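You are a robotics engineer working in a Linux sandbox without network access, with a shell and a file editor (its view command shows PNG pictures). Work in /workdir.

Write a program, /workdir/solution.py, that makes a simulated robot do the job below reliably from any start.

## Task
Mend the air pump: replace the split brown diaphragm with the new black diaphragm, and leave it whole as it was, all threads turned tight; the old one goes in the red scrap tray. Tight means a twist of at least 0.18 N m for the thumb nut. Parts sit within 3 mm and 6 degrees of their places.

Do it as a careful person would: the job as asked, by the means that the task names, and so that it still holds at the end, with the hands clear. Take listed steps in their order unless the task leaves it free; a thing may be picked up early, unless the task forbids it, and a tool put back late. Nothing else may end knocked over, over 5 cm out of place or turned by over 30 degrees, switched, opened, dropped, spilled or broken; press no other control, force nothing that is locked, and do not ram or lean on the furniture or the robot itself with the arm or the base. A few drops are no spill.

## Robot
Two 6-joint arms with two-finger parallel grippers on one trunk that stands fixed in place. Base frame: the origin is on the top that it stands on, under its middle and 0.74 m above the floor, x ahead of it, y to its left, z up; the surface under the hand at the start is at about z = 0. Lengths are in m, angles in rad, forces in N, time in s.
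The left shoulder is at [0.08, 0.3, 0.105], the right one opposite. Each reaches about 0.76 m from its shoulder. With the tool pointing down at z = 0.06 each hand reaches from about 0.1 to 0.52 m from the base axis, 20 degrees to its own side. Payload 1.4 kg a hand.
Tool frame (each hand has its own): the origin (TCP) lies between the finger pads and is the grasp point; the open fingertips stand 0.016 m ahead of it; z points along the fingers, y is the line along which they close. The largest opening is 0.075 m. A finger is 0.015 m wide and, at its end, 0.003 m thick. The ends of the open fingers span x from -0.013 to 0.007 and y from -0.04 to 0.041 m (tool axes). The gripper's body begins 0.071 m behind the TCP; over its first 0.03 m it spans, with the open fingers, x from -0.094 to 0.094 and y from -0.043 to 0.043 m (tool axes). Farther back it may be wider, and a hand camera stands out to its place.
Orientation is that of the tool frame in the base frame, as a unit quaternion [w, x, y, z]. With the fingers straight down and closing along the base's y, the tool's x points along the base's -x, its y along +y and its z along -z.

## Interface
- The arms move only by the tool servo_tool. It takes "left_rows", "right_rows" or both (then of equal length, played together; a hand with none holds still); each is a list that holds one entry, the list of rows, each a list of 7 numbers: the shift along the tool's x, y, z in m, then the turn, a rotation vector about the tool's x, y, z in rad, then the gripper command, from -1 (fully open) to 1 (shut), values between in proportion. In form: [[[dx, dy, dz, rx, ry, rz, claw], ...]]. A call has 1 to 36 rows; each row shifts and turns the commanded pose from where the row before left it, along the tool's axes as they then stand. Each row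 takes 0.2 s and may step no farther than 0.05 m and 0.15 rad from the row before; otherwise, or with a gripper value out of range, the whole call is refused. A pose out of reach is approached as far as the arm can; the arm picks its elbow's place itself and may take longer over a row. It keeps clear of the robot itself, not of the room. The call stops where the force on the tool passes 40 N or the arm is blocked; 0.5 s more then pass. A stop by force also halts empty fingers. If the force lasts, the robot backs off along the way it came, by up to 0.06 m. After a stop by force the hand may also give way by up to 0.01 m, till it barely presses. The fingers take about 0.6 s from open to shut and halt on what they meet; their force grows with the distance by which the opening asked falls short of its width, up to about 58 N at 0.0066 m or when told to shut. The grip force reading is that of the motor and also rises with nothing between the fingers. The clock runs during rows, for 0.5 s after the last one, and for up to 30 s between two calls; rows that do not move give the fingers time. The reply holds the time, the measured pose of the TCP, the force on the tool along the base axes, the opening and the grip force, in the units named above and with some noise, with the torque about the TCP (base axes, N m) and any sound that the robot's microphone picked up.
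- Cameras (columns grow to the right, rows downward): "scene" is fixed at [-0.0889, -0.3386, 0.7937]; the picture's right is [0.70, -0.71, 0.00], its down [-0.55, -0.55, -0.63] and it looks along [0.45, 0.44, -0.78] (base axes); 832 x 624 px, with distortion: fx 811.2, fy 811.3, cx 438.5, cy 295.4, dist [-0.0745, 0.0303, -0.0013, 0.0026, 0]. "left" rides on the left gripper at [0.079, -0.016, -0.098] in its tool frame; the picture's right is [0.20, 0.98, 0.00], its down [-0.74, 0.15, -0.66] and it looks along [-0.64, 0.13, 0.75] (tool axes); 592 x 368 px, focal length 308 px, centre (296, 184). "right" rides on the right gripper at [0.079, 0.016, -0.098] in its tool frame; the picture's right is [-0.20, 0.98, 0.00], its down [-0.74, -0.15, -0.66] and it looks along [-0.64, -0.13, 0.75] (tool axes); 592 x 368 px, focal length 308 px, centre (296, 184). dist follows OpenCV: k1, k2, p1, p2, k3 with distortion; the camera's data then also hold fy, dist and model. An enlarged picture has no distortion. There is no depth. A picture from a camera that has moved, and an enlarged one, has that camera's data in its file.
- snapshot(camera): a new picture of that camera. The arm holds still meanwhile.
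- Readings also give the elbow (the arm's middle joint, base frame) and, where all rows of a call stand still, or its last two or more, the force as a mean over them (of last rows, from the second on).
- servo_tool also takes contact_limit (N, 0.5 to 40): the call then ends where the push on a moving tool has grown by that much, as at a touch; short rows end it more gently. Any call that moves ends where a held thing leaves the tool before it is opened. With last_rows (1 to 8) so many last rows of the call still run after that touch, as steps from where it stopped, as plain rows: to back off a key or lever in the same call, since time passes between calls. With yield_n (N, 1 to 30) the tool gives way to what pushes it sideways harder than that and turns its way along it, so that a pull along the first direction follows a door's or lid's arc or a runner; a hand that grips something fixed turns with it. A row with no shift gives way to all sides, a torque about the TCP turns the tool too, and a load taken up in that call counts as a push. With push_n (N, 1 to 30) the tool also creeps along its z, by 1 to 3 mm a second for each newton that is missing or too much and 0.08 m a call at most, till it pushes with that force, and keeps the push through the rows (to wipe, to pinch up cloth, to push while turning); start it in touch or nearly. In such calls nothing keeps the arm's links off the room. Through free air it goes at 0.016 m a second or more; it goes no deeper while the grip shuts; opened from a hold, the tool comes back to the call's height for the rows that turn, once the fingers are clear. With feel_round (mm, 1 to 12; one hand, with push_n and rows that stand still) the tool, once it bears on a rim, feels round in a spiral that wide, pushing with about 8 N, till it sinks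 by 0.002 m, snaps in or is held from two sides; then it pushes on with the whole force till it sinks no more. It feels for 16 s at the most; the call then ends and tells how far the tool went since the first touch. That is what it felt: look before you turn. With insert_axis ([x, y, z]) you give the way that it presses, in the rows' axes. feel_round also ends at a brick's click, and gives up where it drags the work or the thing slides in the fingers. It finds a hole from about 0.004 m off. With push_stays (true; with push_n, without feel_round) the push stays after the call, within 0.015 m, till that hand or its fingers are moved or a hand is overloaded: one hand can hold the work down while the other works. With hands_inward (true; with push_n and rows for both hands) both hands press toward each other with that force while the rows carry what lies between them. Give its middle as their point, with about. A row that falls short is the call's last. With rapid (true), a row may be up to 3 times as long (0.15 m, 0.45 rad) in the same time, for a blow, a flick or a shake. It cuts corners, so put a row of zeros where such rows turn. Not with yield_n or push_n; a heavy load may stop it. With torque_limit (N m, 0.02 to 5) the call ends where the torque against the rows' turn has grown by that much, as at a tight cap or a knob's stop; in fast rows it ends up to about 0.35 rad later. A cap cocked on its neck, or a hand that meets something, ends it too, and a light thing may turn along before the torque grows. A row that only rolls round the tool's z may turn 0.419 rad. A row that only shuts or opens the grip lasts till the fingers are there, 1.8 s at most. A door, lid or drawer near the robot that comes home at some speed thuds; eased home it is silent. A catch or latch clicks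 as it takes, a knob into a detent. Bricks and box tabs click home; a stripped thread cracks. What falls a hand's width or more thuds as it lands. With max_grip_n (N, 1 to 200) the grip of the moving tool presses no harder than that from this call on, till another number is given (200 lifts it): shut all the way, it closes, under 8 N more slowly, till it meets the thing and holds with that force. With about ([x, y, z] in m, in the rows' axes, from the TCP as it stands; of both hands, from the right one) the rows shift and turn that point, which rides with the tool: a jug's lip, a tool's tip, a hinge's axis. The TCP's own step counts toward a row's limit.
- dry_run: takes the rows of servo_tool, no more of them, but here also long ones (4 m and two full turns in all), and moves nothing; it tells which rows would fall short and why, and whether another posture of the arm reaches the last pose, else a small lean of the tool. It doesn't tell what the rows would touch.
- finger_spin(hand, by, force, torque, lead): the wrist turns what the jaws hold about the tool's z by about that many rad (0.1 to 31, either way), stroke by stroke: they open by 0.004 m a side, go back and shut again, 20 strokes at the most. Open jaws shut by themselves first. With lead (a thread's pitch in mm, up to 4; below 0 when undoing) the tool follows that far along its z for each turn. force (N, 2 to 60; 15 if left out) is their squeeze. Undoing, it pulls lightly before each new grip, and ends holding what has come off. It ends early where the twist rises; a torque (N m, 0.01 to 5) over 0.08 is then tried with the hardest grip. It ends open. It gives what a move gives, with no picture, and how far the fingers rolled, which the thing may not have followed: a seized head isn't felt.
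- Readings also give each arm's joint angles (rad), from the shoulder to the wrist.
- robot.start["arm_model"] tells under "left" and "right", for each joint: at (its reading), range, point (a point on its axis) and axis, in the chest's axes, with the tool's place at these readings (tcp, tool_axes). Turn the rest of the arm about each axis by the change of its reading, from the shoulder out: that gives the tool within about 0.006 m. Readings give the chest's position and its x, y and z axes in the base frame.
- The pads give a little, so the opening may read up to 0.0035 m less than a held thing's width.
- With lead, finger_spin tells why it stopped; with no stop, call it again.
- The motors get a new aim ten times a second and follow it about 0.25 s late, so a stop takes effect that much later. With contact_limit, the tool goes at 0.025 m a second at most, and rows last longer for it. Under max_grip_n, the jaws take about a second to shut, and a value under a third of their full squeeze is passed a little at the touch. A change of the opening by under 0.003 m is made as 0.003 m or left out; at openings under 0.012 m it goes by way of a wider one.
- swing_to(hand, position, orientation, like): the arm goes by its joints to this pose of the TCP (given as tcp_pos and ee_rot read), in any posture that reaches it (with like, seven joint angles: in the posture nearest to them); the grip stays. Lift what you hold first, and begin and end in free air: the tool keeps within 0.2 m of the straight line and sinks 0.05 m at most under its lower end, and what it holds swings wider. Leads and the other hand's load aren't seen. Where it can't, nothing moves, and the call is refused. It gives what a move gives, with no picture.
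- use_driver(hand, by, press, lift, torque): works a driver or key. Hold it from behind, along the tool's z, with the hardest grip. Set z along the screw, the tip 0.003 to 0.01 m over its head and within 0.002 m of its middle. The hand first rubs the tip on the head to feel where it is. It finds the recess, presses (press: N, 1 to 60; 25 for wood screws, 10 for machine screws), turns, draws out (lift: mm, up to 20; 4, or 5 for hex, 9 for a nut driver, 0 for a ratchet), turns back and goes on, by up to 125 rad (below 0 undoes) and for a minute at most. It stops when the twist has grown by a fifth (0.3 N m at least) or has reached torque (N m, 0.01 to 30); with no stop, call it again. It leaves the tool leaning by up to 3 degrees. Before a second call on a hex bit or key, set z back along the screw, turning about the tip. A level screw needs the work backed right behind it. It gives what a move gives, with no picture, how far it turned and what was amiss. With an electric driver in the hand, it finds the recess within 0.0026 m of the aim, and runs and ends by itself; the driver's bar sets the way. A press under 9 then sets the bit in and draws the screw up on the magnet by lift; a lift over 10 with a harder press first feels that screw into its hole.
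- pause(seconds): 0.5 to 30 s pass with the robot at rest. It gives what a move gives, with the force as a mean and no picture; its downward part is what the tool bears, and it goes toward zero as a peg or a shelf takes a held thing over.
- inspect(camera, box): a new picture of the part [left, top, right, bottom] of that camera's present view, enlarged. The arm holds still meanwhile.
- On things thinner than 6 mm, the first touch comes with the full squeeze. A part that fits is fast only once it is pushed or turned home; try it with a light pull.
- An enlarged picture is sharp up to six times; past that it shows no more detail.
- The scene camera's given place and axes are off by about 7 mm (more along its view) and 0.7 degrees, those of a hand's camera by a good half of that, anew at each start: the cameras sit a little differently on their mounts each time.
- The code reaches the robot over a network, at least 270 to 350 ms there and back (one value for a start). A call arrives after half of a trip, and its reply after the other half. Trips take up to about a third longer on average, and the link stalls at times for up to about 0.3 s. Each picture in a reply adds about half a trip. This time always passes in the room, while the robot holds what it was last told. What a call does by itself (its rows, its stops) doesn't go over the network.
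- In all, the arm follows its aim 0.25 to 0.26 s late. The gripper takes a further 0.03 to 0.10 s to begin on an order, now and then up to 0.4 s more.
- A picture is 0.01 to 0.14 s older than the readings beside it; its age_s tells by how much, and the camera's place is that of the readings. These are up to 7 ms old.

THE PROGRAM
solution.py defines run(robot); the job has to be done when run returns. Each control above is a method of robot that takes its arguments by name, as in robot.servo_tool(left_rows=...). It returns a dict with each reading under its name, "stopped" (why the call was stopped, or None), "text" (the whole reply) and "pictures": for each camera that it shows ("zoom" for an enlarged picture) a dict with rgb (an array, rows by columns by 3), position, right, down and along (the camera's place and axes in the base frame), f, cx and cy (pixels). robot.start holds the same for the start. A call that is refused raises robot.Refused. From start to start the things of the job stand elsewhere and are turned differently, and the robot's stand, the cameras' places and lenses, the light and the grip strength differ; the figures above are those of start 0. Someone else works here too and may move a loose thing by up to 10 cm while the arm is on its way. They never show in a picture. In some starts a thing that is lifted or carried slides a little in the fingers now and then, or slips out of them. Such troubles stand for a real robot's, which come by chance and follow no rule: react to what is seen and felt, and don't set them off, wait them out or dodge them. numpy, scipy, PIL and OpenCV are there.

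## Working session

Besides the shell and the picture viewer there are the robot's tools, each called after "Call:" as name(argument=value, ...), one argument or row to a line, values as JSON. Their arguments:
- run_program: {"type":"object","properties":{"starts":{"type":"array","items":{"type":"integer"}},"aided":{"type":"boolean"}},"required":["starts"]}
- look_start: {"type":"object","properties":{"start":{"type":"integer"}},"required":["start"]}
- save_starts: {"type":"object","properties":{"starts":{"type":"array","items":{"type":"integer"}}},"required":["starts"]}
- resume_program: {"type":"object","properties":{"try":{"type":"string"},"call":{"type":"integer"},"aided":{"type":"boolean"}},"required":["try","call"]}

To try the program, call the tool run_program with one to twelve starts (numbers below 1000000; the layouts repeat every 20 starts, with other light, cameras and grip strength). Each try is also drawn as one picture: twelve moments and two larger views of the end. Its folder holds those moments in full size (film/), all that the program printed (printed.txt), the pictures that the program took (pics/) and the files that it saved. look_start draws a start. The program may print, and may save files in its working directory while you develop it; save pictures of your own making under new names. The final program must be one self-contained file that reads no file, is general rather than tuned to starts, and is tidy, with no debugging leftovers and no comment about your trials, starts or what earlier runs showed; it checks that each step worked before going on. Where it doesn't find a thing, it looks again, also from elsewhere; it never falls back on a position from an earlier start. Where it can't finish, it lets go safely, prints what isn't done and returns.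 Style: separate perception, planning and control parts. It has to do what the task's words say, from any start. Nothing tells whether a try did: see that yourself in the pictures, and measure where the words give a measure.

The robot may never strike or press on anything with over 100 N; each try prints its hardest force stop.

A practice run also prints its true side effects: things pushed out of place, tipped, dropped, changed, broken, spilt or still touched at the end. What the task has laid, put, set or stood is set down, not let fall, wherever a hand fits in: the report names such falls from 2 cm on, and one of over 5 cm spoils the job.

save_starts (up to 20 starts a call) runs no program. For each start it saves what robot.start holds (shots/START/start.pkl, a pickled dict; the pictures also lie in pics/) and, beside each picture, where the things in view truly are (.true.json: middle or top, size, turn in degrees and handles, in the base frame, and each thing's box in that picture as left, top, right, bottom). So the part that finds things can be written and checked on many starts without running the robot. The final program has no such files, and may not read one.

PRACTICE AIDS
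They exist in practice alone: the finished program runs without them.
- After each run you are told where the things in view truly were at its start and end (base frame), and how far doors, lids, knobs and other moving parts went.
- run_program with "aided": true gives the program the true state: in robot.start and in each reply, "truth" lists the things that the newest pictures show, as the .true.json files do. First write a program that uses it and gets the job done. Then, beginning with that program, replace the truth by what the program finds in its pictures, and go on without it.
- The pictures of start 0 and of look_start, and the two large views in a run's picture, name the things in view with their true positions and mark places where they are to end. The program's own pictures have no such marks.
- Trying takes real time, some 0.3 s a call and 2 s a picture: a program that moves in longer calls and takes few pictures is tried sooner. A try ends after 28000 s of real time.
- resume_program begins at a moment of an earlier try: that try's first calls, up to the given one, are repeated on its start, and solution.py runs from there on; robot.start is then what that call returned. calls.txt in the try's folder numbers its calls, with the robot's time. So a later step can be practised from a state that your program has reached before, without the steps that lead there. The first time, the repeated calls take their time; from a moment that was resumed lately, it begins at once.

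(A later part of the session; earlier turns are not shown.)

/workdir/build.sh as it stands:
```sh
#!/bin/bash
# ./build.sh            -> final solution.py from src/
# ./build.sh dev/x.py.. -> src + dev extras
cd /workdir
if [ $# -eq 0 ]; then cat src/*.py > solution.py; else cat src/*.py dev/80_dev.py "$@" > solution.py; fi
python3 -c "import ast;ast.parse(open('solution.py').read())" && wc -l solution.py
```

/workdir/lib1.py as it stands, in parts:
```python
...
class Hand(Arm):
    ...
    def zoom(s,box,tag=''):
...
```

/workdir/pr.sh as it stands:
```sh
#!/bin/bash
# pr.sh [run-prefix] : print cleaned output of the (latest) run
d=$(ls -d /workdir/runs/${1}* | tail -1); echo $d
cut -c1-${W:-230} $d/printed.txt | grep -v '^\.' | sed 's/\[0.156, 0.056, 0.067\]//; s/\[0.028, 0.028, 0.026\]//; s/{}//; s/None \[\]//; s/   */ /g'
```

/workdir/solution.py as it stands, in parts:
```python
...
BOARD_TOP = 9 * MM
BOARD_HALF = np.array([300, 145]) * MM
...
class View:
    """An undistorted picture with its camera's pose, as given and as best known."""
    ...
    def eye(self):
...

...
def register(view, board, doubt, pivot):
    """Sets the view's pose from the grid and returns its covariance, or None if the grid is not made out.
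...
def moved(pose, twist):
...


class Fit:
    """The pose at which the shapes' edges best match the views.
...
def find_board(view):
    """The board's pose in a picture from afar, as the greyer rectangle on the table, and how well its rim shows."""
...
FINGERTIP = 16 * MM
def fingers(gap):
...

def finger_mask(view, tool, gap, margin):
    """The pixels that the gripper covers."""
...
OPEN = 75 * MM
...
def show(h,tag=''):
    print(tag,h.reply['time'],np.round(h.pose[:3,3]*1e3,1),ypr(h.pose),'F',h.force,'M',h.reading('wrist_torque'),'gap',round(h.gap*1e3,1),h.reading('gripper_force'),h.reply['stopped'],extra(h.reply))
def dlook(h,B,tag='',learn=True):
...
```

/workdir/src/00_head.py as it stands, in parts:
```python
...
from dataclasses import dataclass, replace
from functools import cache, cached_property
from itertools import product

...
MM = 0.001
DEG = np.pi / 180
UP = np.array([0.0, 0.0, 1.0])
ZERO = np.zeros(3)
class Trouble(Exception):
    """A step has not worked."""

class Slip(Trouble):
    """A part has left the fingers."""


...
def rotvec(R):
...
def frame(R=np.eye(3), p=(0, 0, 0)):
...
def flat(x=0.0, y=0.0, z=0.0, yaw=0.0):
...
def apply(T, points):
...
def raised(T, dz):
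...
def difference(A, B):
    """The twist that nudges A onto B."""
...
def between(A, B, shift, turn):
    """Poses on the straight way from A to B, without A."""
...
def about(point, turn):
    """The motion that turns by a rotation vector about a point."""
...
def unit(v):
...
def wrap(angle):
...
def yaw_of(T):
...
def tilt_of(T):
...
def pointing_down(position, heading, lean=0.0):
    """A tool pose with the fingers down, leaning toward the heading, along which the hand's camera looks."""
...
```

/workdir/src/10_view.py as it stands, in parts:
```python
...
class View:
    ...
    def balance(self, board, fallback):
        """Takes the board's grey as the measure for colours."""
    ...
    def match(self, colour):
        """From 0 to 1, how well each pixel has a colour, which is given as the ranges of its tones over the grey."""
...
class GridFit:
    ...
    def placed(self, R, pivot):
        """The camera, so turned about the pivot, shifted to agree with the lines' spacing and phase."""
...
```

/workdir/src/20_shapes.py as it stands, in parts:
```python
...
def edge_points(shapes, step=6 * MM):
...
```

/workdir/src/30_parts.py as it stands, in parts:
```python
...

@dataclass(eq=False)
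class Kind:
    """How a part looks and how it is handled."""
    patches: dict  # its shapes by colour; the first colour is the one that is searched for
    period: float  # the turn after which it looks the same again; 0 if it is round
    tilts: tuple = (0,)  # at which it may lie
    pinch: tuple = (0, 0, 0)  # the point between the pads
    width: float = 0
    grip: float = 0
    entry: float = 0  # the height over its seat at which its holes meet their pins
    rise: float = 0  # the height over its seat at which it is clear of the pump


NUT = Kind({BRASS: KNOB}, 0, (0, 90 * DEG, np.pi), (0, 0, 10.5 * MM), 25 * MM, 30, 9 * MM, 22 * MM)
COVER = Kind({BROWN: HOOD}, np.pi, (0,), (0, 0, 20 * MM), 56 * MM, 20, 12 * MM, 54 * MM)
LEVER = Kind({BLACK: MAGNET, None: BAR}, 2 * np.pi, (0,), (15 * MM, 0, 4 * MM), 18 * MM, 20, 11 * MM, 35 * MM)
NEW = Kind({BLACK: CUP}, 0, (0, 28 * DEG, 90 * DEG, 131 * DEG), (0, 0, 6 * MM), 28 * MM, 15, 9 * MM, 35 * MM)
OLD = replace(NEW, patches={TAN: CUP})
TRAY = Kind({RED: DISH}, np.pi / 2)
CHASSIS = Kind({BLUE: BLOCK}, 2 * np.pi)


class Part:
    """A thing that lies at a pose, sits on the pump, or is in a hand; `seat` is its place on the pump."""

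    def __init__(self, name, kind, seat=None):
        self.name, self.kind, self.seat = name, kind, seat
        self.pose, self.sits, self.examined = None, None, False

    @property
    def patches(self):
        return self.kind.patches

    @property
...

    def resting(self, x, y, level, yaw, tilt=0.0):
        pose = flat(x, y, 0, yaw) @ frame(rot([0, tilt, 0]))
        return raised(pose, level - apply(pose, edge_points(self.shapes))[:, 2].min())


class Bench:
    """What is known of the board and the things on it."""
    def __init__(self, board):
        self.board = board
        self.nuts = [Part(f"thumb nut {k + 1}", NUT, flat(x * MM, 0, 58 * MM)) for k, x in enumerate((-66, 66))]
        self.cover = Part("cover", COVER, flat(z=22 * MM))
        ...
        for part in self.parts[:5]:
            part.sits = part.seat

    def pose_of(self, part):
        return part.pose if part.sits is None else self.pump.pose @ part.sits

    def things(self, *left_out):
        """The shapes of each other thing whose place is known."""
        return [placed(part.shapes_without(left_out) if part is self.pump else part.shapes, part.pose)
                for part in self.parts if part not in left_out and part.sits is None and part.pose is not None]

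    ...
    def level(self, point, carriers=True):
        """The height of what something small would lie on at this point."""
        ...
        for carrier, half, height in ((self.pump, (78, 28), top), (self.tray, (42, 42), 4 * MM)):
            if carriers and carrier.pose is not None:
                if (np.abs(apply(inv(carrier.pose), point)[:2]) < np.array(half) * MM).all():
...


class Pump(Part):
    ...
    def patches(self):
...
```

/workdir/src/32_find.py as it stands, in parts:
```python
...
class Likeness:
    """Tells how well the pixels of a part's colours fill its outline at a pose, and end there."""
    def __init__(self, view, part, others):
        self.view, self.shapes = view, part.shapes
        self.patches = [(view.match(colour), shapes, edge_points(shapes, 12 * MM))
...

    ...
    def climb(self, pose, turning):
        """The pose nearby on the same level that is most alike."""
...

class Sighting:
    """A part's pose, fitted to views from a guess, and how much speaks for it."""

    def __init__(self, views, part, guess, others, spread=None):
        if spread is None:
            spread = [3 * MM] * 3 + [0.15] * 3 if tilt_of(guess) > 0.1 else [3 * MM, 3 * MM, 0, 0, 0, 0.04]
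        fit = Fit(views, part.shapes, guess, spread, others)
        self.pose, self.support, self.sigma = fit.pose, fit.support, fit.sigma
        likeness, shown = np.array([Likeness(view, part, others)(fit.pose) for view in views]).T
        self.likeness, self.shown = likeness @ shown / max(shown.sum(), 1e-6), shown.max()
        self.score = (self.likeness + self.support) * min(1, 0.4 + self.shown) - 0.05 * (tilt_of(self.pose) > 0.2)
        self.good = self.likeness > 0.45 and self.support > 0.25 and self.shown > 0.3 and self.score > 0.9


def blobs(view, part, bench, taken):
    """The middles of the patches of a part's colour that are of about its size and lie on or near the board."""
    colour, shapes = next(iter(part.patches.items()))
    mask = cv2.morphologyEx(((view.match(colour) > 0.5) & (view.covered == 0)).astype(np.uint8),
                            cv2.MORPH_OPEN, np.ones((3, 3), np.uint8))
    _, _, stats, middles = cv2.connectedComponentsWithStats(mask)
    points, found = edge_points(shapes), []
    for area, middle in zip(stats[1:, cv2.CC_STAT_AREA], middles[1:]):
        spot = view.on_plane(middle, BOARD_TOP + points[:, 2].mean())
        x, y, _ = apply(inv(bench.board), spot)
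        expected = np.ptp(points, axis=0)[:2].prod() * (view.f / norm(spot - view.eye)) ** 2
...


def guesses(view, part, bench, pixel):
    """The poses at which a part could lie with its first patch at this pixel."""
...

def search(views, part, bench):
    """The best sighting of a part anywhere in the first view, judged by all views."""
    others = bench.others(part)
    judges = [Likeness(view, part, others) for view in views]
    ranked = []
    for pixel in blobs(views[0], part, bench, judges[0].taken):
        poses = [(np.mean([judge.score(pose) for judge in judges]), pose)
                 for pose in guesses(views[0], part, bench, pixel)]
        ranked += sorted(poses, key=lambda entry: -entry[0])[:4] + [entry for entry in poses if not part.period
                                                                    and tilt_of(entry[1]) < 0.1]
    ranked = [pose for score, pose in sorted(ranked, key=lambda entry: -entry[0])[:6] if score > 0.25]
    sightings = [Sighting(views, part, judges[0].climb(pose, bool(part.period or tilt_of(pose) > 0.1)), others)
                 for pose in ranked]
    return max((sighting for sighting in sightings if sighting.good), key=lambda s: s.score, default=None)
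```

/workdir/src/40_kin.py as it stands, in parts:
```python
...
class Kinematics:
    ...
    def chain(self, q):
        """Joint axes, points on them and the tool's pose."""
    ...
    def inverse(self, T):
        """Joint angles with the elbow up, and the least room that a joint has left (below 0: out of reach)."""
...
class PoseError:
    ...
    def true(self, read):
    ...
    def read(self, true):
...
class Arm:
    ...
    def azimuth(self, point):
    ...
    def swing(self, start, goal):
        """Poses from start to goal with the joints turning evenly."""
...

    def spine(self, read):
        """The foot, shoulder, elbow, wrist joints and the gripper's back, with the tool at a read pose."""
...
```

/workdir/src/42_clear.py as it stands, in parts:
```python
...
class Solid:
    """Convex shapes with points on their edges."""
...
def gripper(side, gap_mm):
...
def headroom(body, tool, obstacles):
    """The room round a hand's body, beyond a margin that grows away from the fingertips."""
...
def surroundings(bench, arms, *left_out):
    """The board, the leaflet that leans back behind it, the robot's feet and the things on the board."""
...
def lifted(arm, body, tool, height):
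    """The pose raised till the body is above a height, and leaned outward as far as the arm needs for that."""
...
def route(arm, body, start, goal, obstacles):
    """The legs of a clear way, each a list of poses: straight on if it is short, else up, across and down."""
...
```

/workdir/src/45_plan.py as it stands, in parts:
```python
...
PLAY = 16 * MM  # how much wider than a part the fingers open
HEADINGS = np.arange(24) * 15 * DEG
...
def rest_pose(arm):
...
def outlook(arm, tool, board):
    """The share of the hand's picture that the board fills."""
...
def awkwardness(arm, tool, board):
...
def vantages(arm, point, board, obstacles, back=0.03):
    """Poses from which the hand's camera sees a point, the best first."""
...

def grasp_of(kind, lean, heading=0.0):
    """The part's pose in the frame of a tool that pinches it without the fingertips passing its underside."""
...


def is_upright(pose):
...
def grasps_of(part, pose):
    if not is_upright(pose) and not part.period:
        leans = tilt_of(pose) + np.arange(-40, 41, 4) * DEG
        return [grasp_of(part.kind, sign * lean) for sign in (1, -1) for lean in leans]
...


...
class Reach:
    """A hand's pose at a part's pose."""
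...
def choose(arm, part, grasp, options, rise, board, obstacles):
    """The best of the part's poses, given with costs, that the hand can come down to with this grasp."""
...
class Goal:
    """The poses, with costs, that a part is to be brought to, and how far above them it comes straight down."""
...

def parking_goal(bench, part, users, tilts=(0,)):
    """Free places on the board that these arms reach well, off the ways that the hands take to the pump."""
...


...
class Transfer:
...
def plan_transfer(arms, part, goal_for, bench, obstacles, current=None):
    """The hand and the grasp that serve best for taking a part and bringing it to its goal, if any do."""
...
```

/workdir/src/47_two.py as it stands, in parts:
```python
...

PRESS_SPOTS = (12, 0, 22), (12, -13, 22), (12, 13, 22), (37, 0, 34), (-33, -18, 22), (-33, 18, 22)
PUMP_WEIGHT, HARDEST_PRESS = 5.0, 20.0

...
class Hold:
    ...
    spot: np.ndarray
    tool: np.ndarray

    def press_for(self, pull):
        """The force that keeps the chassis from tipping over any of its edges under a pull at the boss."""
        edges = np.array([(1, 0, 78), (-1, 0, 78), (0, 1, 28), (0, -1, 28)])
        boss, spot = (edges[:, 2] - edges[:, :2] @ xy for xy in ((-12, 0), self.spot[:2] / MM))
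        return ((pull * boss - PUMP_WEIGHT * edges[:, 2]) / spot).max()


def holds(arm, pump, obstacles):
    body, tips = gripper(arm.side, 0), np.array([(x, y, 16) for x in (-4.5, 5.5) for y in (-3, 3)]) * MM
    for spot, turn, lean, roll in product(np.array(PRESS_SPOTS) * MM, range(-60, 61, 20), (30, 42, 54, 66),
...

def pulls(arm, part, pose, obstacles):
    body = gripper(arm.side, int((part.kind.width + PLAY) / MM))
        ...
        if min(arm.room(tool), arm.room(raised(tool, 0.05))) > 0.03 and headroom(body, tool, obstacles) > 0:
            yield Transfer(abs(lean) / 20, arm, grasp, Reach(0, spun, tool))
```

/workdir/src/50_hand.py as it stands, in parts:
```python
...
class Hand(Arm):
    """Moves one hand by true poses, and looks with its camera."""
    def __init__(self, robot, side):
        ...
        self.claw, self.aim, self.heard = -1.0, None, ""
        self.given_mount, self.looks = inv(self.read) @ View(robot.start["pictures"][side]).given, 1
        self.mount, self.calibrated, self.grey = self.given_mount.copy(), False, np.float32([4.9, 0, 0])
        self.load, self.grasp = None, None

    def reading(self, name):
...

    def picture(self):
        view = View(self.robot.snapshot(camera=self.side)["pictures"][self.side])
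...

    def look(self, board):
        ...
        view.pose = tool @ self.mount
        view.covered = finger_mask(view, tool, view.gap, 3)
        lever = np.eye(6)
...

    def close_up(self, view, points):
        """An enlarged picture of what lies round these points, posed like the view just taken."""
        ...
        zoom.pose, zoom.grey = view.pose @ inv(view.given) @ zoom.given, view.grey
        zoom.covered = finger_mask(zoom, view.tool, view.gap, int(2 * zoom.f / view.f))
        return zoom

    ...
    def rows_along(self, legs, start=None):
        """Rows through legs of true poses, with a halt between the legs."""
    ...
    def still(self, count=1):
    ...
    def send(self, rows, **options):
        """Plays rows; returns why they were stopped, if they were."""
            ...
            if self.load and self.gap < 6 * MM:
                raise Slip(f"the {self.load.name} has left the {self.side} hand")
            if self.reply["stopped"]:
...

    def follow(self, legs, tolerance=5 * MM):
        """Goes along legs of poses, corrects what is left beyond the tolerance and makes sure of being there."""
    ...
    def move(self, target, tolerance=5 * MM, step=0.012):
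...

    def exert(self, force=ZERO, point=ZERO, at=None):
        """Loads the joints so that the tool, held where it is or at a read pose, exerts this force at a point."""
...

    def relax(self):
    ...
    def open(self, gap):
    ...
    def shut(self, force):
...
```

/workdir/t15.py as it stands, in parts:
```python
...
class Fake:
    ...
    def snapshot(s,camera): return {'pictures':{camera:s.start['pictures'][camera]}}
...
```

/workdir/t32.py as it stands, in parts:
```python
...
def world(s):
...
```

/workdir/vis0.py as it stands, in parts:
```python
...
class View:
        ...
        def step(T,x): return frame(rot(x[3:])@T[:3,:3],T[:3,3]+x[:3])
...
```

```bash
cd /workdir && cp dev/80_dev.py dev/old_80_dev.txt && cat > t33.py <<'E'
__name__='x'
exec(open('t32.py').read().split("if sys.argv[0]")[0])
rng=np.random.default_rng(0); out=[]
for s in (0,5,9,12,13,16,17,19,11,7):
    H,bench=world(s)
    for p in bench.nuts+[bench.cover,bench.lever]: p.sits=None
    for a,b in(H,H[::-1]):
        pu=list(pulls(a,bench.old,bench.pose_of(bench.old),surroundings(bench,H,bench.old)))
        if len(pu)<8: continue
        ho=list(holds(b,bench.pump.pose,surroundings(bench,H))); n=0; tried=0
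        w=np.array([1/h.press_for(16)**2 for h in ho]); w/=w.sum()
        while n<55 and tried<1500:
            h=ho[rng.choice(len(ho),p=w)]; p=pu[rng.integers(len(pu))]; tried+=1
            c=headroom(gripper(a.side,44),p.pick.tool,[Solid(placed(gripper(b.side,0).shapes,h.tool),.012)])
            if c>.003: n+=1; out.append(dict(s=s,puller=a.side,pull=p.pick.tool,hold=h.tool,spot=h.spot,c=c))
        print(s,a.side,len(pu),len(ho),n,tried)
pickle.dump(out,open('ck/pairs.pkl','wb')); print(len(out))
E
python3 t33.py
cat > dev/80_dev.py <<'E'


# ---------------------------------------------------------------- dev only
import pickle, time
np.set_printoptions(precision=2, suppress=True, linewidth=200)
SC=np.array([1e3,1e3,1e3,57.3,57.3,57.3])
def pad(): print('.'+' '*2500+'.')
def ypr(T): return np.round(Rotation.from_matrix(T[:3,:3]@np.diag([-1.,1,-1])).as_euler('ZYX',degrees=True),1)
E
cat > dev/e20.py <<'E'
def run(robot):
    H={k:Hand(robot,k) for k in('left','right')}
    for h in H.values(): h.follow([h.swing(h.pose,rest_pose(h))],.01)
    robot.snapshot(camera='scene')
    out=pickle.load(open('/workdir/ck/pairs.pkl','rb'))
    def rows(h,T):
        up=raised(T,.05); sw=h.swing(h.pose,up); P=[h.pose]+[sw[int(i)] for i in np.linspace(0,len(sw)-1,8)[1:]]+[raised(T,z) for z in(.04,.03,.02,.01,0)]
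        R=[h.read]+[h.error.read(p) for p in P[1:]]
        return [[float(x) for x in(*(inv(a)@b)[:3,3],*rotvec((inv(a)@b)[:3,:3]))] for a,b in zip(R,R[1:])]
    for e in out:
        a=H[e['puller']]; b=H['left' if a.side=='right' else 'right']; Z=[[0.]*6]*12
        try: r=robot.dry_run(**{a.side+'_rows':[[x+[-.17] for x in Z+rows(a,e['pull'])]],b.side+'_rows':[[x+[1.] for x in rows(b,e['hold'])+Z]]}); e['text']=r['text']
        except robot.Refused as x: e['text']='REFUSED '+str(x)
    pickle.dump(out,open('pairs.pkl','wb')); print(sum('every row' in e['text'] for e in out),len(out)); pad()
E
./build.sh dev/e20.py
```

```text
0 left 45 182 28 1500
0 right 21 262 15 1500
5 left 32 278 16 1500
9 left 45 127 55 1072
12 right 47 25 55 551
13 left 46 151 38 1500
13 right 23 226 6 1500
16 left 43 177 52 1500
16 right 22 276 23 1500
17 right 46 162 32 1500
19 right 47 153 11 1500
11 right 47 178 27 1500
7 left 29 221 29 1500
7 right 11 277 33 1500
420
1425 solution.py
```

Call:
run_program(
  starts=[4],
  aided=true,
)

```text
start 4: the program ran to its end; ended at 176 s after 423 calls; force stops 0; side effects: none; picture: runs/035_start4/film.png
truly, at the start (base frame, m): air pump chassis middle [0.281, 0.032, 0.043], turned -105.0 degrees; air pump cover middle [0.281, 0.032, 0.049], turned -105.0 degrees; new black diaphragm middle [0.191, 0.235, 0.022], turned -74.0 degrees; thumb nut middle [0.298, 0.095, 0.075], turned -105.0 degrees; thumb nut middle [0.264, -0.032, 0.075], turned -105.0 degrees; scrap top [0.238, -0.127, 0.013], turned -93.0 degrees; grey project board middle [0.309, 0.085, 0.005], turned -93.0 degrees; red scrap tray middle [0.238, -0.127, 0.02], turned -93.0 degrees; air pump leaflet middle [0.583, 0.093, 0.133], turned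 -90.0 degrees; orange towel middle [0.389, 0.569, 0.022], its own corners [[0.479, 0.58, 0.003], [0.396, 0.669, 0.003], [0.305, 0.68, 0.022], [0.308, 0.441, 0.005]], 30% lying open; cream laundry basket middle [0.54, -0.635, 0.045], turned 90.0 degrees; teal t-shirt middle [0.544, -0.658, 0.046], its own corners (two of the hem, then the upper outer ends) [[0.662, -0.655, 0.007], [0.533, -0.676, 0.005], [0.63, -0.528, 0.006], [0.622, -0.722, 0.005]], the middle of its top edge [0.428, -0.627, 0.007], 13% lying open
truly, at the end (base frame, m): air pump chassis middle [0.281, 0.032, 0.043], turned -105.0 degrees; air pump cover middle [0.281, 0.032, 0.049], turned -105.0 degrees; new black diaphragm middle [0.191, 0.235, 0.022], turned -74.0 degrees; thumb nut middle [0.298, 0.095, 0.075], turned -105.0 degrees; thumb nut middle [0.264, -0.032, 0.075], turned -105.0 degrees; scrap top [0.238, -0.127, 0.013], turned -93.0 degrees; red scrap tray middle [0.238, -0.127, 0.02], turned -93.0 degrees; grey project board middle [0.309, 0.085, 0.005], turned -93.0 degrees; orange towel middle [0.389, 0.569, 0.022], its own corners [[0.479, 0.58, 0.003], [0.396, 0.669, 0.003], [0.305, 0.68, 0.022], [0.308, 0.441, 0.005]], 30% lying open; air pump leaflet middle [0.583, 0.093, 0.133], turned -90.0 degrees; folded teal t-shirt middle [0.129, -0.669, 0.029], turned -89.0 degrees; cream laundry basket middle [0.54, -0.635, 0.045], turned 90.0 degrees
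                                                                                                                                                                                                                                                                                                                                                                                                                                                                                                                                                                                                                                                                                                                                                                                                                                                                                                                                                                                                                                                                                                                                                                                                                                                                                                                                                                                                                                                                                                                                                                                                                                                                                                                                                                                                                                                                                                                                                                                                                                                                                                                                                                                                                                                                                                                                                                                                                                                                                                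                                                                                                  .
```

```bash
cd /workdir && ./pr.sh; cat > t34.py <<'E'
__name__='x'
exec(open('t32.py').read().split("if sys.argv[0]")[0])
import collections,re
D=pickle.load(open('runs/035_start4/pairs.pkl','rb'))
c=collections.Counter((e['s'],e['puller'],'every row' in e['text']) for e in D); print(sorted(c.items()))
print(collections.Counter(re.sub(r'[\d.]+','',e['text'])[:150] for e in D).most_common(12))
for e in [e for e in D if 'every' not in e['text']][::20]: print(e['s'],round(e['c'],3),e['text'][:230])
E
python3 t34.py
```

```text
/workdir/runs/035_start4
385 420
[((0, 'left', True), 28), ((0, 'right', False), 1), ((0, 'right', True), 14), ((5, 'left', True), 16), ((7, 'left', True), 29), ((7, 'right', True), 33), ((9, 'left', False), 18), ((9, 'left', True), 37), ((11, 'right', False), 4), ((11, 'right', True), 23), ((12, 'right', False), 8), ((12, 'right', True), 47), ((13, 'left', True), 38), ((13, 'right', True), 6), ((16, 'left', False), 2), ((16, 'left', True), 50), ((16, 'right', True), 23), ((17, 'right', False), 2), ((17, 'right', True), 30), ((19, 'right', True), 11)]
[('every row is in reach', 385), ('left hand would fall short: row , , , , , , , ,  (row : the arm would meet the other arm; short by  m and  rad; another posture of the arm reaches the', 13), ('left hand would fall short: row , , , , , , , , ,  (row : the arm would meet the other arm; short by  m and  rad; another posture of the arm reaches t', 5), ('right hand would fall short: row , , , , , ,  (row : the arm would meet the other arm; short by  m and  rad; another posture of the arm reaches the la', 3), ('right hand would fall short: row  (row : the arm would meet the other arm; short by  m and  rad;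 another posture of the arm reaches the last pose)', 2), ('left hand would fall short: row , , , , , , ,  (row : the arm would meet the other arm; short by  m and  rad; another posture of the arm reaches the l', 2), ('left hand would fall short: row , , , , , , , , , ,  (row : the arm would meet the other arm; short by  m and  rad; another posture of the arm reaches', 2), ('right hand would fall short: row , , , , , , , , , , ,  (row : the arm would meet the other arm; short by  m and  rad; another posture of the arm reac', 2), ('right hand would fall short: row , , , , , , , , , ,  (row : the arm would meet the other arm; short by  m and  rad; another posture of the arm reache', 2), ('left hand would fall short: row , , , , , ,  (row : the arm would meet the other arm; short by  m and  rad; no clear posture reaches the last pose fro', 1), ('left hand would fall short: row  (row : the arm would meet the other arm; short by  m and  rad; another posture of the arm reaches the last pose)\nrigh', 1), ('left hand would fall short: row  (row : the arm would meet the other arm; short by  m and  rad; another posture of the arm reaches the last pose)', 1)]
0 0.005 right hand would fall short: row 19 (row 19: the arm would meet the other arm; short by 0.004 m and 0.017 rad; another posture of the arm reaches the last pose)
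12 0.003 left hand would fall short: row 7, 8, 9, 10, 11, 12, 13, 14 (row 7: the arm would meet the other arm; short by 0.113 m and 0.262 rad; another posture of the arm reaches the last pose)
```

```bash
cd /workdir && python3 - <<'E'
p='/workdir/src/47_two.py'; s=open(p).read()
s=s.replace('''    tool: np.ndarray

    def press_for''','''    tool: np.ndarray

    @property
    def cost(self):
        return self.press_for(16) / 4 + np.arccos(-self.tool[2, 2]) / (30 * DEG)

    @cached_property
    def solid(self):
        return Solid(placed(gripper(self.arm.side, 0).shapes, self.tool), 0.012)

    def press_for''')
s+='''

def plan_pulls(arms, bench):
    """Pairs of a hold on the chassis and a grasp on the old diaphragm that leave each other room, the best first."""
    part, pairs, ranked = bench.old, [], []
    for puller, holder in (arms, arms[::-1]):
        grasps = list(pulls(puller, part, bench.pose_of(part), surroundings(bench, arms, part)))
        if grasps:
            pairs += product(holds(holder, bench.pump.pose, surroundings(bench, arms)), grasps)
    for hold, pull in sorted(pairs, key=lambda pair: pair[0].cost + pair[1].cost):
        cost, body = hold.cost + pull.cost, gripper(pull.arm.side, int((part.kind.width + PLAY) / MM))
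        while ranked and ranked[0][0] < cost:
            yield ranked.pop(0)[1:]
        if norm(apply(hold.tool, (-0.03, 0, -0.09)) - apply(pull.pick.tool, (-0.03, 0, -0.09))) > 0.11:
            room = AMPLE
            for dz in (0, 0.02, 0.04):
                room = min(room, headroom(body, raised(pull.pick.tool, dz), [hold.solid])) if room > 4 * MM else room
            if room > 4 * MM:
                ranked = sorted(ranked + [(cost + max(0, 0.014 - room) / (4 * MM), hold, pull)], key=lambda entry: entry[0])
    yield from (entry[1:] for entry in ranked)
'''
s=s.replace("yield Transfer(abs(lean) / 20, arm, grasp, Reach(0, spun, tool))","yield Transfer(awkwardness(arm, tool, board), arm, grasp, Reach(0, spun, tool))").replace("def pulls(arm, part, pose, obstacles):","def pulls(arm, part, pose, board, obstacles):").replace("bench.pose_of(part), surroundings(bench, arms, part))","bench.pose_of(part), bench.board, surroundings(bench, arms, part))")
open(p,'w').write(s)
E
cat > t33.py <<'E'
__name__='x'
exec(open('t32.py').read().split("if sys.argv[0]")[0])
import itertools
for s in range(int(sys.argv[1]),20,2):
    H,bench=world(s)
    for h in H: h.mount=h.given_mount
    for p in bench.nuts+[bench.cover,bench.lever]: p.sits=None
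    t=time.time(); o=f'{s}'
    for hold,pull in itertools.islice(plan_pulls(H,bench),2):
        c=headroom(gripper(pull.arm.side,44),pull.pick.tool,[hold.solid])
        o+=f" | {pull.arm.side[0]} spot{(hold.spot*1e3).astype(int)[:2]} H16={hold.press_for(16):.0f} lean{np.arccos(-hold.tool[2,2])/DEG:.0f} pl{np.arccos(-pull.pick.tool[2,2])/DEG:.0f} out{outlook(pull.arm,pull.pick.tool,bench.board):.1f}/{outlook(hold.arm,hold.tool,bench.board):.1f} c{c*1e3:.0f} {time.time()-t:.0f}s"
    print(o,flush=True)
E
export OMP_NUM_THREADS=1; python3 t33.py 0 > /tmp/a & python3 t33.py 1 > /tmp/b; wait; sort -n /tmp/a /tmp/b
```

```text
0 | l spot[ 12 -13] H16=21 lean30 pl20 out0.8/0.7 c12 6s | l spot[37  0] H16=26 lean66 pl0 out0.8/0.5 c15 7s
1 | l spot[37  0] H16=26 lean54 pl30 out0.7/0.7 c13 7s | l spot[37  0] H16=26 lean66 pl30 out0.7/0.5 c14 7s
2 | l spot[37  0] H16=26 lean54 pl0 out0.8/0.6 c19 6s | l spot[37  0] H16=26 lean66 pl0 out0.8/0.5 c18 6s
3 | l spot[37  0] H16=26 lean66 pl20 out0.7/0.5 c16 7s | l spot[37  0] H16=26 lean66 pl20 out0.7/0.5 c18 7s
4 | l spot[ 12 -13] H16=21 lean30 pl20 out0.9/0.8 c12 6s | l spot[37  0] H16=26 lean66 pl0 out0.9/0.7 c14 7s
5 | l spot[37  0] H16=26 lean66 pl20 out0.8/0.5 c14 7s | l spot[-33 -18] H16=31 lean54 pl0 out0.9/0.7 c13 7s
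6 | l spot[37  0] H16=26 lean66 pl0 out0.9/0.6 c17 7s | l spot[37  0] H16=26 lean66 pl0 out0.9/0.5 c13 7s
7 | l spot[ 12 -13] H16=21 lean30 pl20 out0.9/0.8 c8 6s | l spot[ 12 -13] H16=21 lean30 pl10 out0.9/0.8 c5 7s
8 | l spot[37  0] H16=26 lean66 pl0 out0.9/0.6 c19 7s | l spot[ 12 -13] H16=21 lean30 pl20 out0.9/0.8 c7 7s
9 | l spot[ 12 -13] H16=21 lean30 pl20 out0.9/0.7 c12 6s | l spot[37  0] H16=26 lean42 pl0 out0.8/0.7 c13 6s
10 | l spot[ 12 -13] H16=21 lean30 pl20 out0.7/0.7 c7 7s | l spot[ 12 -13] H16=21 lean30 pl10 out0.7/0.7 c5 7s
11 | r spot[-33 -18] H16=31 lean54 pl0 out0.9/0.6 c14 6s | r spot[-33 -18] H16=31 lean66 pl0 out0.8/0.4 c14 7s
12 | r spot[-33  18] H16=31 lean54 pl10 out0.9/0.7 c16 3s | r spot[-33 -18] H16=31 lean54 pl0 out0.9/0.7 c11 3s
13 | l spot[37  0] H16=26 lean66 pl0 out0.7/0.5 c17 7s | l spot[37  0] H16=26 lean66 pl10 out0.7/0.5 c18 7s
14 | l spot[ 12 -13] H16=21 lean30 pl20 out0.8/0.8 c11 6s | l spot[ 12 -13] H16=21 lean30 pl20 out0.8/0.8 c7 7s
15 | l spot[ 12 -13] H16=21 lean30 pl20 out0.9/0.8 c12 7s | l spot[37  0] H16=26 lean66 pl0 out0.8/0.5 c15 7s
16 | l spot[12  0] H16=16 lean30 pl20 out0.9/0.8 c7 7s | l spot[ 12 -13] H16=21 lean30 pl20 out1.0/0.8 c11 7s
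17 | r spot[-33 -18] H16=31 lean54 pl0 out0.9/0.7 c14 7s | r spot[-33 -18] H16=31 lean66 pl0 out0.9/0.5 c14 7s
18 | l spot[37  0] H16=26 lean54 pl0 out0.9/0.6 c19 7s | l spot[37  0] H16=26 lean54 pl0 out0.9/0.7 c15 7s
19 | r spot[-33  18] H16=31 lean54 pl10 out0.9/0.7 c15 7s | r spot[12 13] H16=21 lean66 pl30 out0.7/0.5 c9 7s
```

```bash
cd /workdir && python3 - <<'E'
p='/workdir/src/00_head.py'; s=open(p).read()
s=s.replace('''class Slip(Trouble):
    """A part has left the fingers."""
''','''class Lost(Trouble):
    """A part is not where it was thought to be."""

    def __init__(self, part, how="is not to be seen where it was"):
        super().__init__(f"the {part.name} {how}")
        self.part = part
''').replace("from itertools import product","from itertools import groupby, islice, product")
open(p,'w').write(s)

p='/workdir/src/40_kin.py'; s=open(p).read()
s=s[:s.index('    def spine(self')]+'''    def limbs(self, read):
        """Clouds of points round the arm's links, with the tool at a read pose."""
        joints = self.kinematics.chain(self.kinematics.inverse(read)[0])[1]
        spine = np.r_[[self.base], joints[1:4], apply(read, [self.kinematics.wrist_in_tool, (-0.04, 0, -0.1)])]
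        ball = np.array([unit(corner) for corner in product((-1, 0, 1), repeat=3)]) * 0.06
        return [np.r_[a + ball, b + ball] for a, b in zip(spine, spine[1:])]
'''
open(p,'w').write(s)

p='/workdir/src/30_parts.py'; s=open(p).read()
s=s.replace("self.pose, self.sits, self.examined = None, None, False","self.pose, self.sits, self.lost, self.examined = None, None, False, False")
s=s.replace("for part in self.parts if part not in left_out and part.sits is None and part.pose is not None]","for part in self.parts if part not in left_out and part.sits is None and not part.lost]")
s=s.replace("if carriers and carrier.pose is not None:","if carriers and not carrier.lost:")
s=s.replace("""            part.sits = part.seat
""","""            part.sits = part.seat
        for part in self.parts[5:]:
            part.pose, part.lost = board, True
""")
open(p,'w').write(s)

p='/workdir/src/32_find.py'; s=open(p).read()
old=s[s.index('class Sighting'):s.index('def blobs')]
new='''class Sighting:
    """A part's pose, fitted to views from a guess, and how much speaks for it."""

    def __init__(self, judges, guess, spread=None, start=None):
        if spread is None:
            spread = [3 * MM] * 3 + [0.15] * 3 if tilt_of(guess) > 0.1 else [3 * MM, 3 * MM, 0, 0, 0, 0.04]
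        fit = Fit([judge.view for judge in judges], judges[0].shapes, guess, spread, judges[0].others, start)
        self.pose, self.support, self.found = fit.pose, fit.support, fit.found
        likeness, shown = np.array([judge(fit.pose) for judge in judges]).T
        self.likeness, self.shown = likeness @ shown / max(shown.sum(), 1e-6), shown.max()
        self.score = (self.likeness + self.support) * min(1, 0.4 + self.shown)
        self.good = self.likeness > 0.45 and self.support > 0.25 and self.likeness + self.support > 0.9 and self.found > 10


def judges_of(views, part, bench):
    others = bench.others(part)
    return [Likeness(view, part, others) for view in views]


def best_of(sightings):
    return max((sighting for sighting in sightings if sighting and sighting.good), key=lambda s: s.score, default=None)


'''
s=s.replace(old,new)
s=s.replace("self.view, self.shapes = view, part.shapes","self.view, self.shapes, self.others = view, part.shapes, others")
s=s[:s.index('def search(')]+'''def search(views, part, bench):
    """The best sighting of a part anywhere in the first view, judged by all views."""
    judges, ranked = judges_of(views, part, bench), []

    def promise(pose):
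        score = np.mean([judge.score(pose) for judge in judges])
        if None in part.patches:
            return score / 2 + Fit(views[:1], part.shapes, pose, [2 * MM] * 2 + [0] * 3 + [0.1], reaches=(4, 2, 1)).support
        return score + 0.1 * (tilt_of(pose) < 0.1)

    for pixel in blobs(views[0], part, bench, judges[0].taken):
        poses = [(promise(pose), pose) for pose in guesses(views[0], part, bench, pixel)]
        ranked += sorted(poses, key=lambda entry: -entry[0])[:5]
    sightings = []
    for score, pose in sorted(ranked, key=lambda entry: -entry[0])[:7]:
        if score > 0.25:
            turning = None not in part.patches and bool(part.period or tilt_of(pose) > 0.1)
            sighting = Sighting(judges, judges[0].climb(pose, turning))
            if not part.period:
                sighting.score -= 0.7 * sighting.support + 0.03 * (tilt_of(sighting.pose) > 0.2)
            sightings += [sighting] * bool(sighting.shown > 0.35)
    return best_of(sightings)


def sight_seated(views, part, bench):
    """The best sighting of a part on its pins, at any height."""
    guess = bench.pump.pose @ (part.seat if part.sits is None else part.sits)
    guess[2, 3] = (bench.pump.pose @ part.seat)[2, 3] + 3 * MM
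    spread = [0.7 * MM, 0.7 * MM, 8 * MM, 0.01, 0.07, 0.015] if part.period else [0.5 * MM, 0.5 * MM, 8 * MM, 0.02, 0.02, 0]
    judges = judges_of(views, part, bench)
    return best_of(Sighting(judges, guess, spread, raised(guess, dz * MM)) for dz in (-3, 0.5, 4, 8))


def sight_held(views, part, tool, grasp):
    """The grasp as the views show it, after the part may have slid or swung between the pads, or None."""
    held = copy(part)
    held.kind = replace(part.kind, patches={colour: placed(shapes, grasp) for colour, shapes in part.patches.items()})
    judges = [Likeness(view, held, []) for view in views]
    spread = [3 * MM, 0.7 * MM, 4 * MM, 0.01, 0.12, 0.015]
    slides = (0, 0, 0), (0, 4, 0), (-3, 2, 0), (3, 2, 0), (0, 0, 0.15), (0, 0, -0.15)
    starts = [Sighting(judges[:1], tool, spread, moved(tool, np.array([x * MM, 0, z * MM, 0, swing, 0])))
              for x, z, swing in slides]
    return Sighting(judges, tool, spread, max(starts, key=lambda sighting: sighting.score).pose)
'''
open(p,'w').write(s)

p='/workdir/src/45_plan.py'; s=open(p).read()
old=s[s.index('def parking_goal'):s.index('@dataclass\nclass Transfer')]
new='''def parking_cost(bench, part, pose, things):
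    """How badly a place suits a part that is to wait there; infinite if it is off the board or touches something."""
    footprint = apply(pose, part.kind.footprint)
    gap = things.query(footprint[:, :2])[0].min()
    rim = (BOARD_HALF - np.abs(apply(inv(bench.board), footprint)[:, :2])).min()
    if gap < 0.02 or rim < 0.005 or bench.level(pose[:3, 3]) != BOARD_TOP:
        return np.inf
    apart = norm(pose[:2, 3] - bench.pump.pose[:2, 3])
    return 60 * max(0, 0.05 - gap) + 30 * max(0, 0.03 - rim) + 15 * max(0, 0.15 - apart) + apart


def ground_plan(bench, part):
    return cKDTree(edge_points(bench.others(part))[:, :2])


def parking_goal(bench, part, users):
    """Free places on the board that these arms reach well."""
    things, options = ground_plan(bench, part), []
    for x, y in product(np.arange(-0.27, 0.271, 0.03), np.arange(-0.11, 0.111, 0.0275)):
        spot = apply(bench.board, [x, y, BOARD_TOP])
        spans = [norm(spot - arm.base) for arm in users]
        if max(spans) < 0.46 and min(spans) > 0.16:
            poses = [flat(*spot, yaw) for yaw in HEADINGS[::2] + yaw_of(bench.board)]
            costs = [parking_cost(bench, part, pose, things) for pose in (poses[:6] if part.period else poses[:1])]
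            options += [(costs[k % len(costs)] + 12 * max(0, max(spans) - 0.3), pose) for k, pose in enumerate(poses)]
    return Goal(sorted((option for option in options if option[0] < np.inf), key=lambda option: option[0])[:240])


def righting_goal(parking, part, grasp):
    """Parking places, with a tilted part turned as far upright as the hand can lean."""
    lean, options = np.arctan2(-grasp[2, 0], -grasp[2, 2]) * np.sign(grasp[1, 1]), []
    lean = wrap(lean)
    for tilt in np.unique(np.maximum(abs(lean) - np.array([40, 34, 26, 14, 0]) * DEG, 0)):
        lying = part.resting(0, 0, 0, 0, np.sign(lean) * tilt)
        options += [(cost + tilt / (6 * DEG), pose @ lying) for cost, pose in parking.options[:96]]
    return Goal(options)


'''
s=s.replace(old,new)
s=s.replace("np.arctan2(-grasp[2, 0], -grasp[2, 2]) * np.sign(grasp[1, 1]), []\n    lean = wrap(lean)\n","np.arctan2(grasp[2, 0], -grasp[2, 2]), []\n")
s=s.replace("np.arange(-40, 41, 4) * DEG","np.array([-40, -34, -27, -18, -8, 0, 12, 25]) * DEG")
open(p,'w').write(s)

p='/workdir/src/30_parts.py'; s=open(p).read()
s=s.replace('''clear of the pump

''','''clear of the pump

    @cached_property
    def footprint(self):
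        return np.unique(edge_points(sum(self.patches.values(), []), 0.012).round(3) * [1, 1, 0], axis=0)

''',1)
open(p,'w').write(s)

p='/workdir/src/47_two.py'; s=open(p).read()
s=s.replace('''PRESS_SPOTS =''','''@dataclass
class Strokes:
    """A grasp on a nut, and the headings between which the hand can turn it."""
    cost: float
    arm: Arm
    grasp: np.ndarray
    low: float
    high: float

    def tool(self, pose, heading):
        return flat(*pose[:3, 3], heading) @ inv(self.grasp)


def plan_strokes(arms, nut, bench, obstacles, current):
    seat, plans = bench.pump.pose @ nut.seat, []
    for arm, lean in product(arms, np.array([0, 4, 8, 12, 17, 22]) * DEG):
        body, grasp = gripper(arm.side, int((nut.kind.width + PLAY) / MM)), grasp_of(nut.kind, lean)

        def serves(heading):
            tool = flat(*seat[:3, 3], heading) @ inv(grasp)
            return min(arm.room(tool), arm.room(raised(tool, 0.025))) > 0 and headroom(body, tool, obstacles) > -1 * MM

        headings = arm.azimuth(seat[:3, 3]) + np.arange(-100, 101, 10) * DEG
        run = max((list(run) for good, run in groupby(headings, serves) if good), key=len, default=[])
        if len(run) > 8:
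            cost = lean / (10 * DEG) + (21 - len(run)) / 4 + 0.4 * (arm is not current)
            plans.append(Strokes(cost, arm, grasp, run[0], run[-1]))
    if not plans:
        raise Trouble(f"no hand can turn the {nut.name}")
    return min(plans, key=lambda plan: plan.cost)


PRESS_SPOTS =''',1)
s=s.replace("PUMP_WEIGHT, HARDEST_PRESS = 5.0, 20.0","PUMP_WEIGHT = 5.0")
open(p,'w').write(s)

p='/workdir/src/50_hand.py'; s=open(p).read()
s=s.replace("self.load, self.grasp = None, None","self.load, self.grasp, self.partner = None, None, None")
s=s.replace('''    def picture(self):''','''    @property
    def clouds(self):
        """Points round each piece of the gripper, in the tool's frame."""
        return [edge_points([shape], 0.02) for shape in gripper(self.side, int(self.gap / MM)).shapes]

    def mask(self, view, tool, margin):
        """The pixels of this hand's view that the two grippers cover."""
        other = self.partner.pose
        return finger_mask(view, tool, self.gap, margin) | view.mask(apply(other, cloud) for cloud in self.partner.clouds)

    def picture(self):''')
s=s.replace("view.covered = finger_mask(view, tool, view.gap, 3)","view.covered = self.mask(view, tool, 3)")
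s=s.replace("zoom.covered = finger_mask(zoom, view.tool, view.gap, int(2 * zoom.f / view.f))","zoom.covered = self.mask(zoom, view.tool, int(2 * zoom.f / view.f))")
s=s.replace('''raise Slip(f"the {self.load.name} has left the {self.side} hand")''','''raise Lost(self.load, f"has slipped out of the {self.side} hand")''')
s=s.replace('''    def exert(self''','''    def sink(self, depth, step=4 * MM):
        """Goes straight down, whether or not something stops the hand on the way."""
        self.send(self.rows_along([between(self.pose, raised(self.pose, -depth), step, 0.1)]))

    def turn(self, pivot, angle, rise=0.0, **options):
        """Turns about the vertical through a point in one quick stroke; returns why that was stopped, if it was."""
        start, shares = self.pose, np.linspace(0, 1, int(abs(angle) / (17 * DEG)) + 2)[1:]
        reads = [self.error.read(raised(about(pivot, UP * angle * share) @ start, rise * share)) for share in shares]
        return self.send(self.rows(reads, limits=(0.1, 0.4)), rapid=True, **options)

    def exert(self''')
open(p,'w').write(s)
E
cat > src/55_station.py <<'E'


# ======================================================================================
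# Control: getting the hands about, and keeping track of the things
# ======================================================================================

class Station:
    """The two hands and the scene camera at the bench."""

    def __init__(self, robot):
        self.robot, self.bench, self.scene_pose, self.current = robot, None, None, None
        self.hands = left, right = Hand(robot, "left"), Hand(robot, "right")
        left.partner, right.partner = right, left

    def obstacles(self, *left_out):
        held = [hand.load for hand in self.hands if hand.load]
        return surroundings(self.bench, self.hands, *left_out, *held)

    def travel(self, hand, goal, tolerance=8 * MM):
        obstacles = self.obstacles() + [Solid(placed(hand.partner.body.shapes, hand.partner.pose), 0.015)]
        hand.follow(route(hand, hand.body, hand.pose, goal, obstacles), tolerance)

    def rest(self, hand):
        if norm(difference(hand.pose, rest_pose(hand))[:3]) > 0.04:
            self.travel(hand, rest_pose(hand), 0.02)

    def use(self, hand):
        """Gives a hand the bench to itself."""
        self.rest(hand.partner)
        self.current = hand
        if not hand.calibrated:
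            self.calibrate(hand)

    def nearest_hand(self, point):
        return min(self.hands, key=lambda hand: norm(hand.base - point) - 0.1 * (hand is self.current) + 0.3 * bool(hand.load))

    def calibrate(self, hand):
        """Learns how the hand's camera sits, and where the hand is among the squares of the grid."""
        for tool in corner_vantages(hand, self.bench.board):
            self.travel(hand, tool, 0.02)
            views = []
            for gap in (20 * MM, 45 * MM, OPEN):
                hand.open(gap)
                views.append(hand.picture())
            mount, support = fit_mount(views, hand.given_mount)
            if support > 0.4:
                hand.mount = mount
                hand.look(self.bench.board)
                if hand.calibrated:
                    return
        raise Trouble(f"the {hand.side} hand's camera does not make out the board")

    def overview(self):
        """A picture from the scene camera; the first one tells where the board lies."""
        view = View(self.robot.snapshot(camera="scene")["pictures"]["scene"])
        view.covered = view.mask(cloud for hand in self.hands for cloud in hand.limbs(hand.read) + [
            apply(hand.read, 1.15 * cloud) for cloud in hand.clouds])
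        if self.bench is None:
            seen, support = find_board(view)
            if support < 0.3:
                raise Trouble("the board is not to be seen")
            self.bench = Bench(flat(*seen[:2, 3], 0, yaw_of(seen)))
            self.scene_pose = self.bench.board @ inv(seen) @ view.pose
        view.pose, board = self.scene_pose, self.bench.board
        register(view, board, np.diag([6 * MM] * 3 + [0.008] * 3) ** 2, apply(inv(view.pose), board[:3, 3]))
        view.balance(board, np.float32([4.9, 0, 0]))
        self.scene_pose = view.pose
        return view

    def lookouts(self, point):
        """Views for a search round a point, from ever more places."""
        yield self.overview()
        for hand in self.hands:
            self.rest(hand)
        yield self.overview()
        spots = [apply(self.bench.board, [x, y, 0]) for x in (-0.26, -0.09, 0.09, 0.26) for y in (-0.15, 0.05)]
        for spot in [point * [1, 1, 0]] + sorted(spots, key=lambda spot: norm(spot - point)):
            hand = self.nearest_hand(spot)
            self.use(hand)
            for tool in two_sides(vantages(hand, spot, self.bench.board, self.obstacles())):
                self.travel(hand, tool)
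                yield hand.look(self.bench.board)

    def find_lost(self):
        """Looks for the parts whose places are not known, till all are found."""
        bench = self.bench
        lost = [part for part in bench.parts[::-1] if part.lost]
        for view in self.lookouts(lost[0].pose[:3, 3]) if lost else ():
            for part in lost:
                sighting = search([view], part, bench)
                if sighting:
                    part.place(sighting.pose)
                    part.examined = False
            lost = [part for part in lost if part.lost]
            if not lost:
                return
        if lost:
            raise Trouble(f"the {lost[0].name} cannot be found")

    def views(self, hand, points=None):
        view = hand.look(self.bench.board)
        return [view] if points is None else [view, hand.close_up(view, points)]

    def confirm(self, views, part):
        """Measures a loose part, or the pump, which should be where it was last seen."""
        bench, before = self.bench, part.pose
        sighting = best_of([Sighting(judges_of(views, part, bench), before)])
        if sighting is None or not part.examined:
            sighting = best_of([sighting, search(views[:1], part, bench)])
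        if sighting is None:
            raise Lost(part)
        part.place(sighting.pose)
        part.examined |= bool(part.period)
        if norm(part.pose[:3, 3] - before[:3, 3]) > 0.012 or abs(tilt_of(part.pose) - tilt_of(before)) > 0.3:
            part.examined = False
            raise Trouble(f"the {part.name} has moved")

    def measure(self, views, part):
        """Measures a part where it lies, or where it sits on the pump."""
        bench = self.bench
        if part.sits is None:
            return self.confirm(views, part)
        self.confirm(views, bench.pump)
        sighting = sight_seated(views, part, bench)
        if sighting is None:
            raise Lost(part)
        part.sits = inv(bench.pump.pose) @ sighting.pose

    def visit(self, part):
        """Takes a hand over a part and measures it."""
        point = self.bench.pose_of(part)[:3, 3]
        hand = self.nearest_hand(point)
        self.use(hand)
        self.travel(hand, two_sides(vantages(hand, point, self.bench.board, self.obstacles()))[0])
        self.measure(self.views(hand), part)
        return hand

    def examine(self, part):
        """Tells how a small round part lies, from close-ups from two sides."""
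        hand, close_ups, seen = self.nearest_hand(part.pose[:3, 3]), [], []
        self.use(hand)
        for tool in two_sides(vantages(hand, part.pose[:3, 3], self.bench.board, self.obstacles(), 0.08)):
            self.travel(hand, tool)
            view = hand.look(self.bench.board)
            sighting = search([view], part, self.bench)
            if sighting is None:
                raise Lost(part)
            part.place(sighting.pose)
            seen.append(apply(part.pose, part.kind.pinch))
            close_ups.append(hand.close_up(view, apply(part.pose, edge_points(part.shapes))))
        sighting = search(close_ups, part, self.bench) if norm(seen[0] - seen[-1]) < 0.02 else None
        if sighting is None:
            raise Trouble(f"the {part.name} has moved")
        part.place(sighting.pose)
        part.examined = True
E
cat > src/57_skills.py <<'E'


# ======================================================================================
# Control: taking, setting down and fitting parts
# ======================================================================================

class Handling(Station):

    def holder(self, part):
        return next((hand for hand in self.hands if hand.load is part), None)

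    def approach(self, hand, part, tool):
        """Brings the open fingers round a part, from above and by sight, to about this pose."""
        bench, gap = self.bench, min(part.kind.width + PLAY, OPEN)
        anchor = bench.pose_of(part)

        def aim():
            pose = bench.pose_of(part)
            if part.period:
                return pose @ inv(anchor) @ tool
            return flat(*(apply(pose, part.kind.pinch) - apply(anchor, part.kind.pinch))) @ tool

        if abs(hand.gap - gap) > 3 * MM:
            hand.open(gap)
        hover = lifted(hand, hand.body, tool, tool[2, 3] + 0.035)
        self.travel(hand, raised(tool, 0.03) if hover is None else hover)
        for height, tolerance in ((0.022, 2 * MM), (0, 1.5 * MM)):
            self.measure(self.views(hand), part)
            hand.move(raised(aim(), height), tolerance)
        self.measure(self.views(hand), part)
        if norm(difference(hand.pose, aim())[:3]) > 1.5 * MM:
            hand.move(aim(), 1.5 * MM)

    def grip(self, hand, part, force):
        hand.shut(force)
        if not 0.3 * part.kind.width < hand.gap < part.kind.width + 4 * MM:
            raise Trouble(f"the fingers have not got hold of the {part.name}")

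    def take(self, hand, part, pose):
        """From now on the gripped part, which is at this pose, goes with the hand."""
        hand.load, hand.grasp = part, inv(hand.pose) @ pose
        hand.grasp[1, 3] -= apply(hand.grasp, part.kind.pinch)[1]
        part.pose, part.sits = pose, None

    def check_hold(self, hand, points=None):
        """Sees how the load sits in the fingers, and returns the views."""
        part = hand.load
        own = apply(hand.pose @ hand.grasp, edge_points(part.shapes))
        views = self.views(hand, None if points is None else np.r_[own, points])
        sighting = sight_held(views, part, views[0].tool, hand.grasp)
        if sighting.good:
            hand.grasp = inv(views[0].tool) @ sighting.pose @ hand.grasp
            part.pose = views[0].tool @ hand.grasp
        return views

    def pick(self, part, plan):
        hand, bench = plan.arm, self.bench
        self.use(hand)
        spin = inv(bench.pose_of(part)) @ plan.pick.pose
        self.approach(hand, part, plan.pick.tool)
        pose, rise = bench.pose_of(part) @ spin, 0.03 if part.sits is None else max(0.03, part.kind.rise)
        self.grip(hand, part, part.kind.grip)
        self.take(hand, part, pose)
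        hand.move(raised(hand.pose, rise), step=6 * MM)
        self.check_hold(hand)

    def set_down(self, hand, reach, rise):
        """Lowers the load till it stands, lets go and sees where it has come to lie."""
        part = hand.load
        self.travel(hand, raised(reach.tool, rise))
        view = self.check_hold(hand)[0]
        self.check_neighbours(view, part, reach.pose)
        tool = reach.pose @ inv(hand.grasp)
        if hand.room(tool) < -0.03 or headroom(gripper(hand.side, int(hand.gap / MM)), tool, self.obstacles()) < -3 * MM:
            raise Trouble(f"the {part.name} has shifted in the fingers")
        hand.move(raised(tool, 6 * MM), 2 * MM)
        hand.sink(hand.pose[2, 3] - tool[2, 3] + 1.5 * MM)
        hand.open(part.kind.width + PLAY)
        part.place(reach.pose)
        part.examined = is_upright(reach.pose)
        hand.move(raised(tool, 0.03))
        if is_upright(reach.pose):
            self.confirm(self.views(hand), part)

    def check_neighbours(self, view, part, pose):
        """Makes sure that the tray is under a part that goes into it, and that any other place is still bare."""
        if self.bench.level(pose[:3, 3]) > BOARD_TOP:
            return self.confirm([view], self.bench.tray)
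        intruders = [other for other in self.bench.parts if other is not part and other.sits is None
                     and covers(view, other, apply(pose, 1.2 * part.kind.footprint), self.bench)]
        for other in intruders:
            self.confirm([view], other)

    def stand_up(self, part):
        """Turns a tilted round part toward upright, and moves it to where that can go on."""
        parkings = {hand: parking_goal(self.bench, part, [hand]) for hand in self.hands}
        self.bring(part, lambda hand, grasp: righting_goal(parkings[hand], part, grasp))

    def plan(self, part, goal_for):
        return plan_transfer(self.hands, part, goal_for, self.bench, self.obstacles(part), self.current)

    def reach_for(self, hand, goal):
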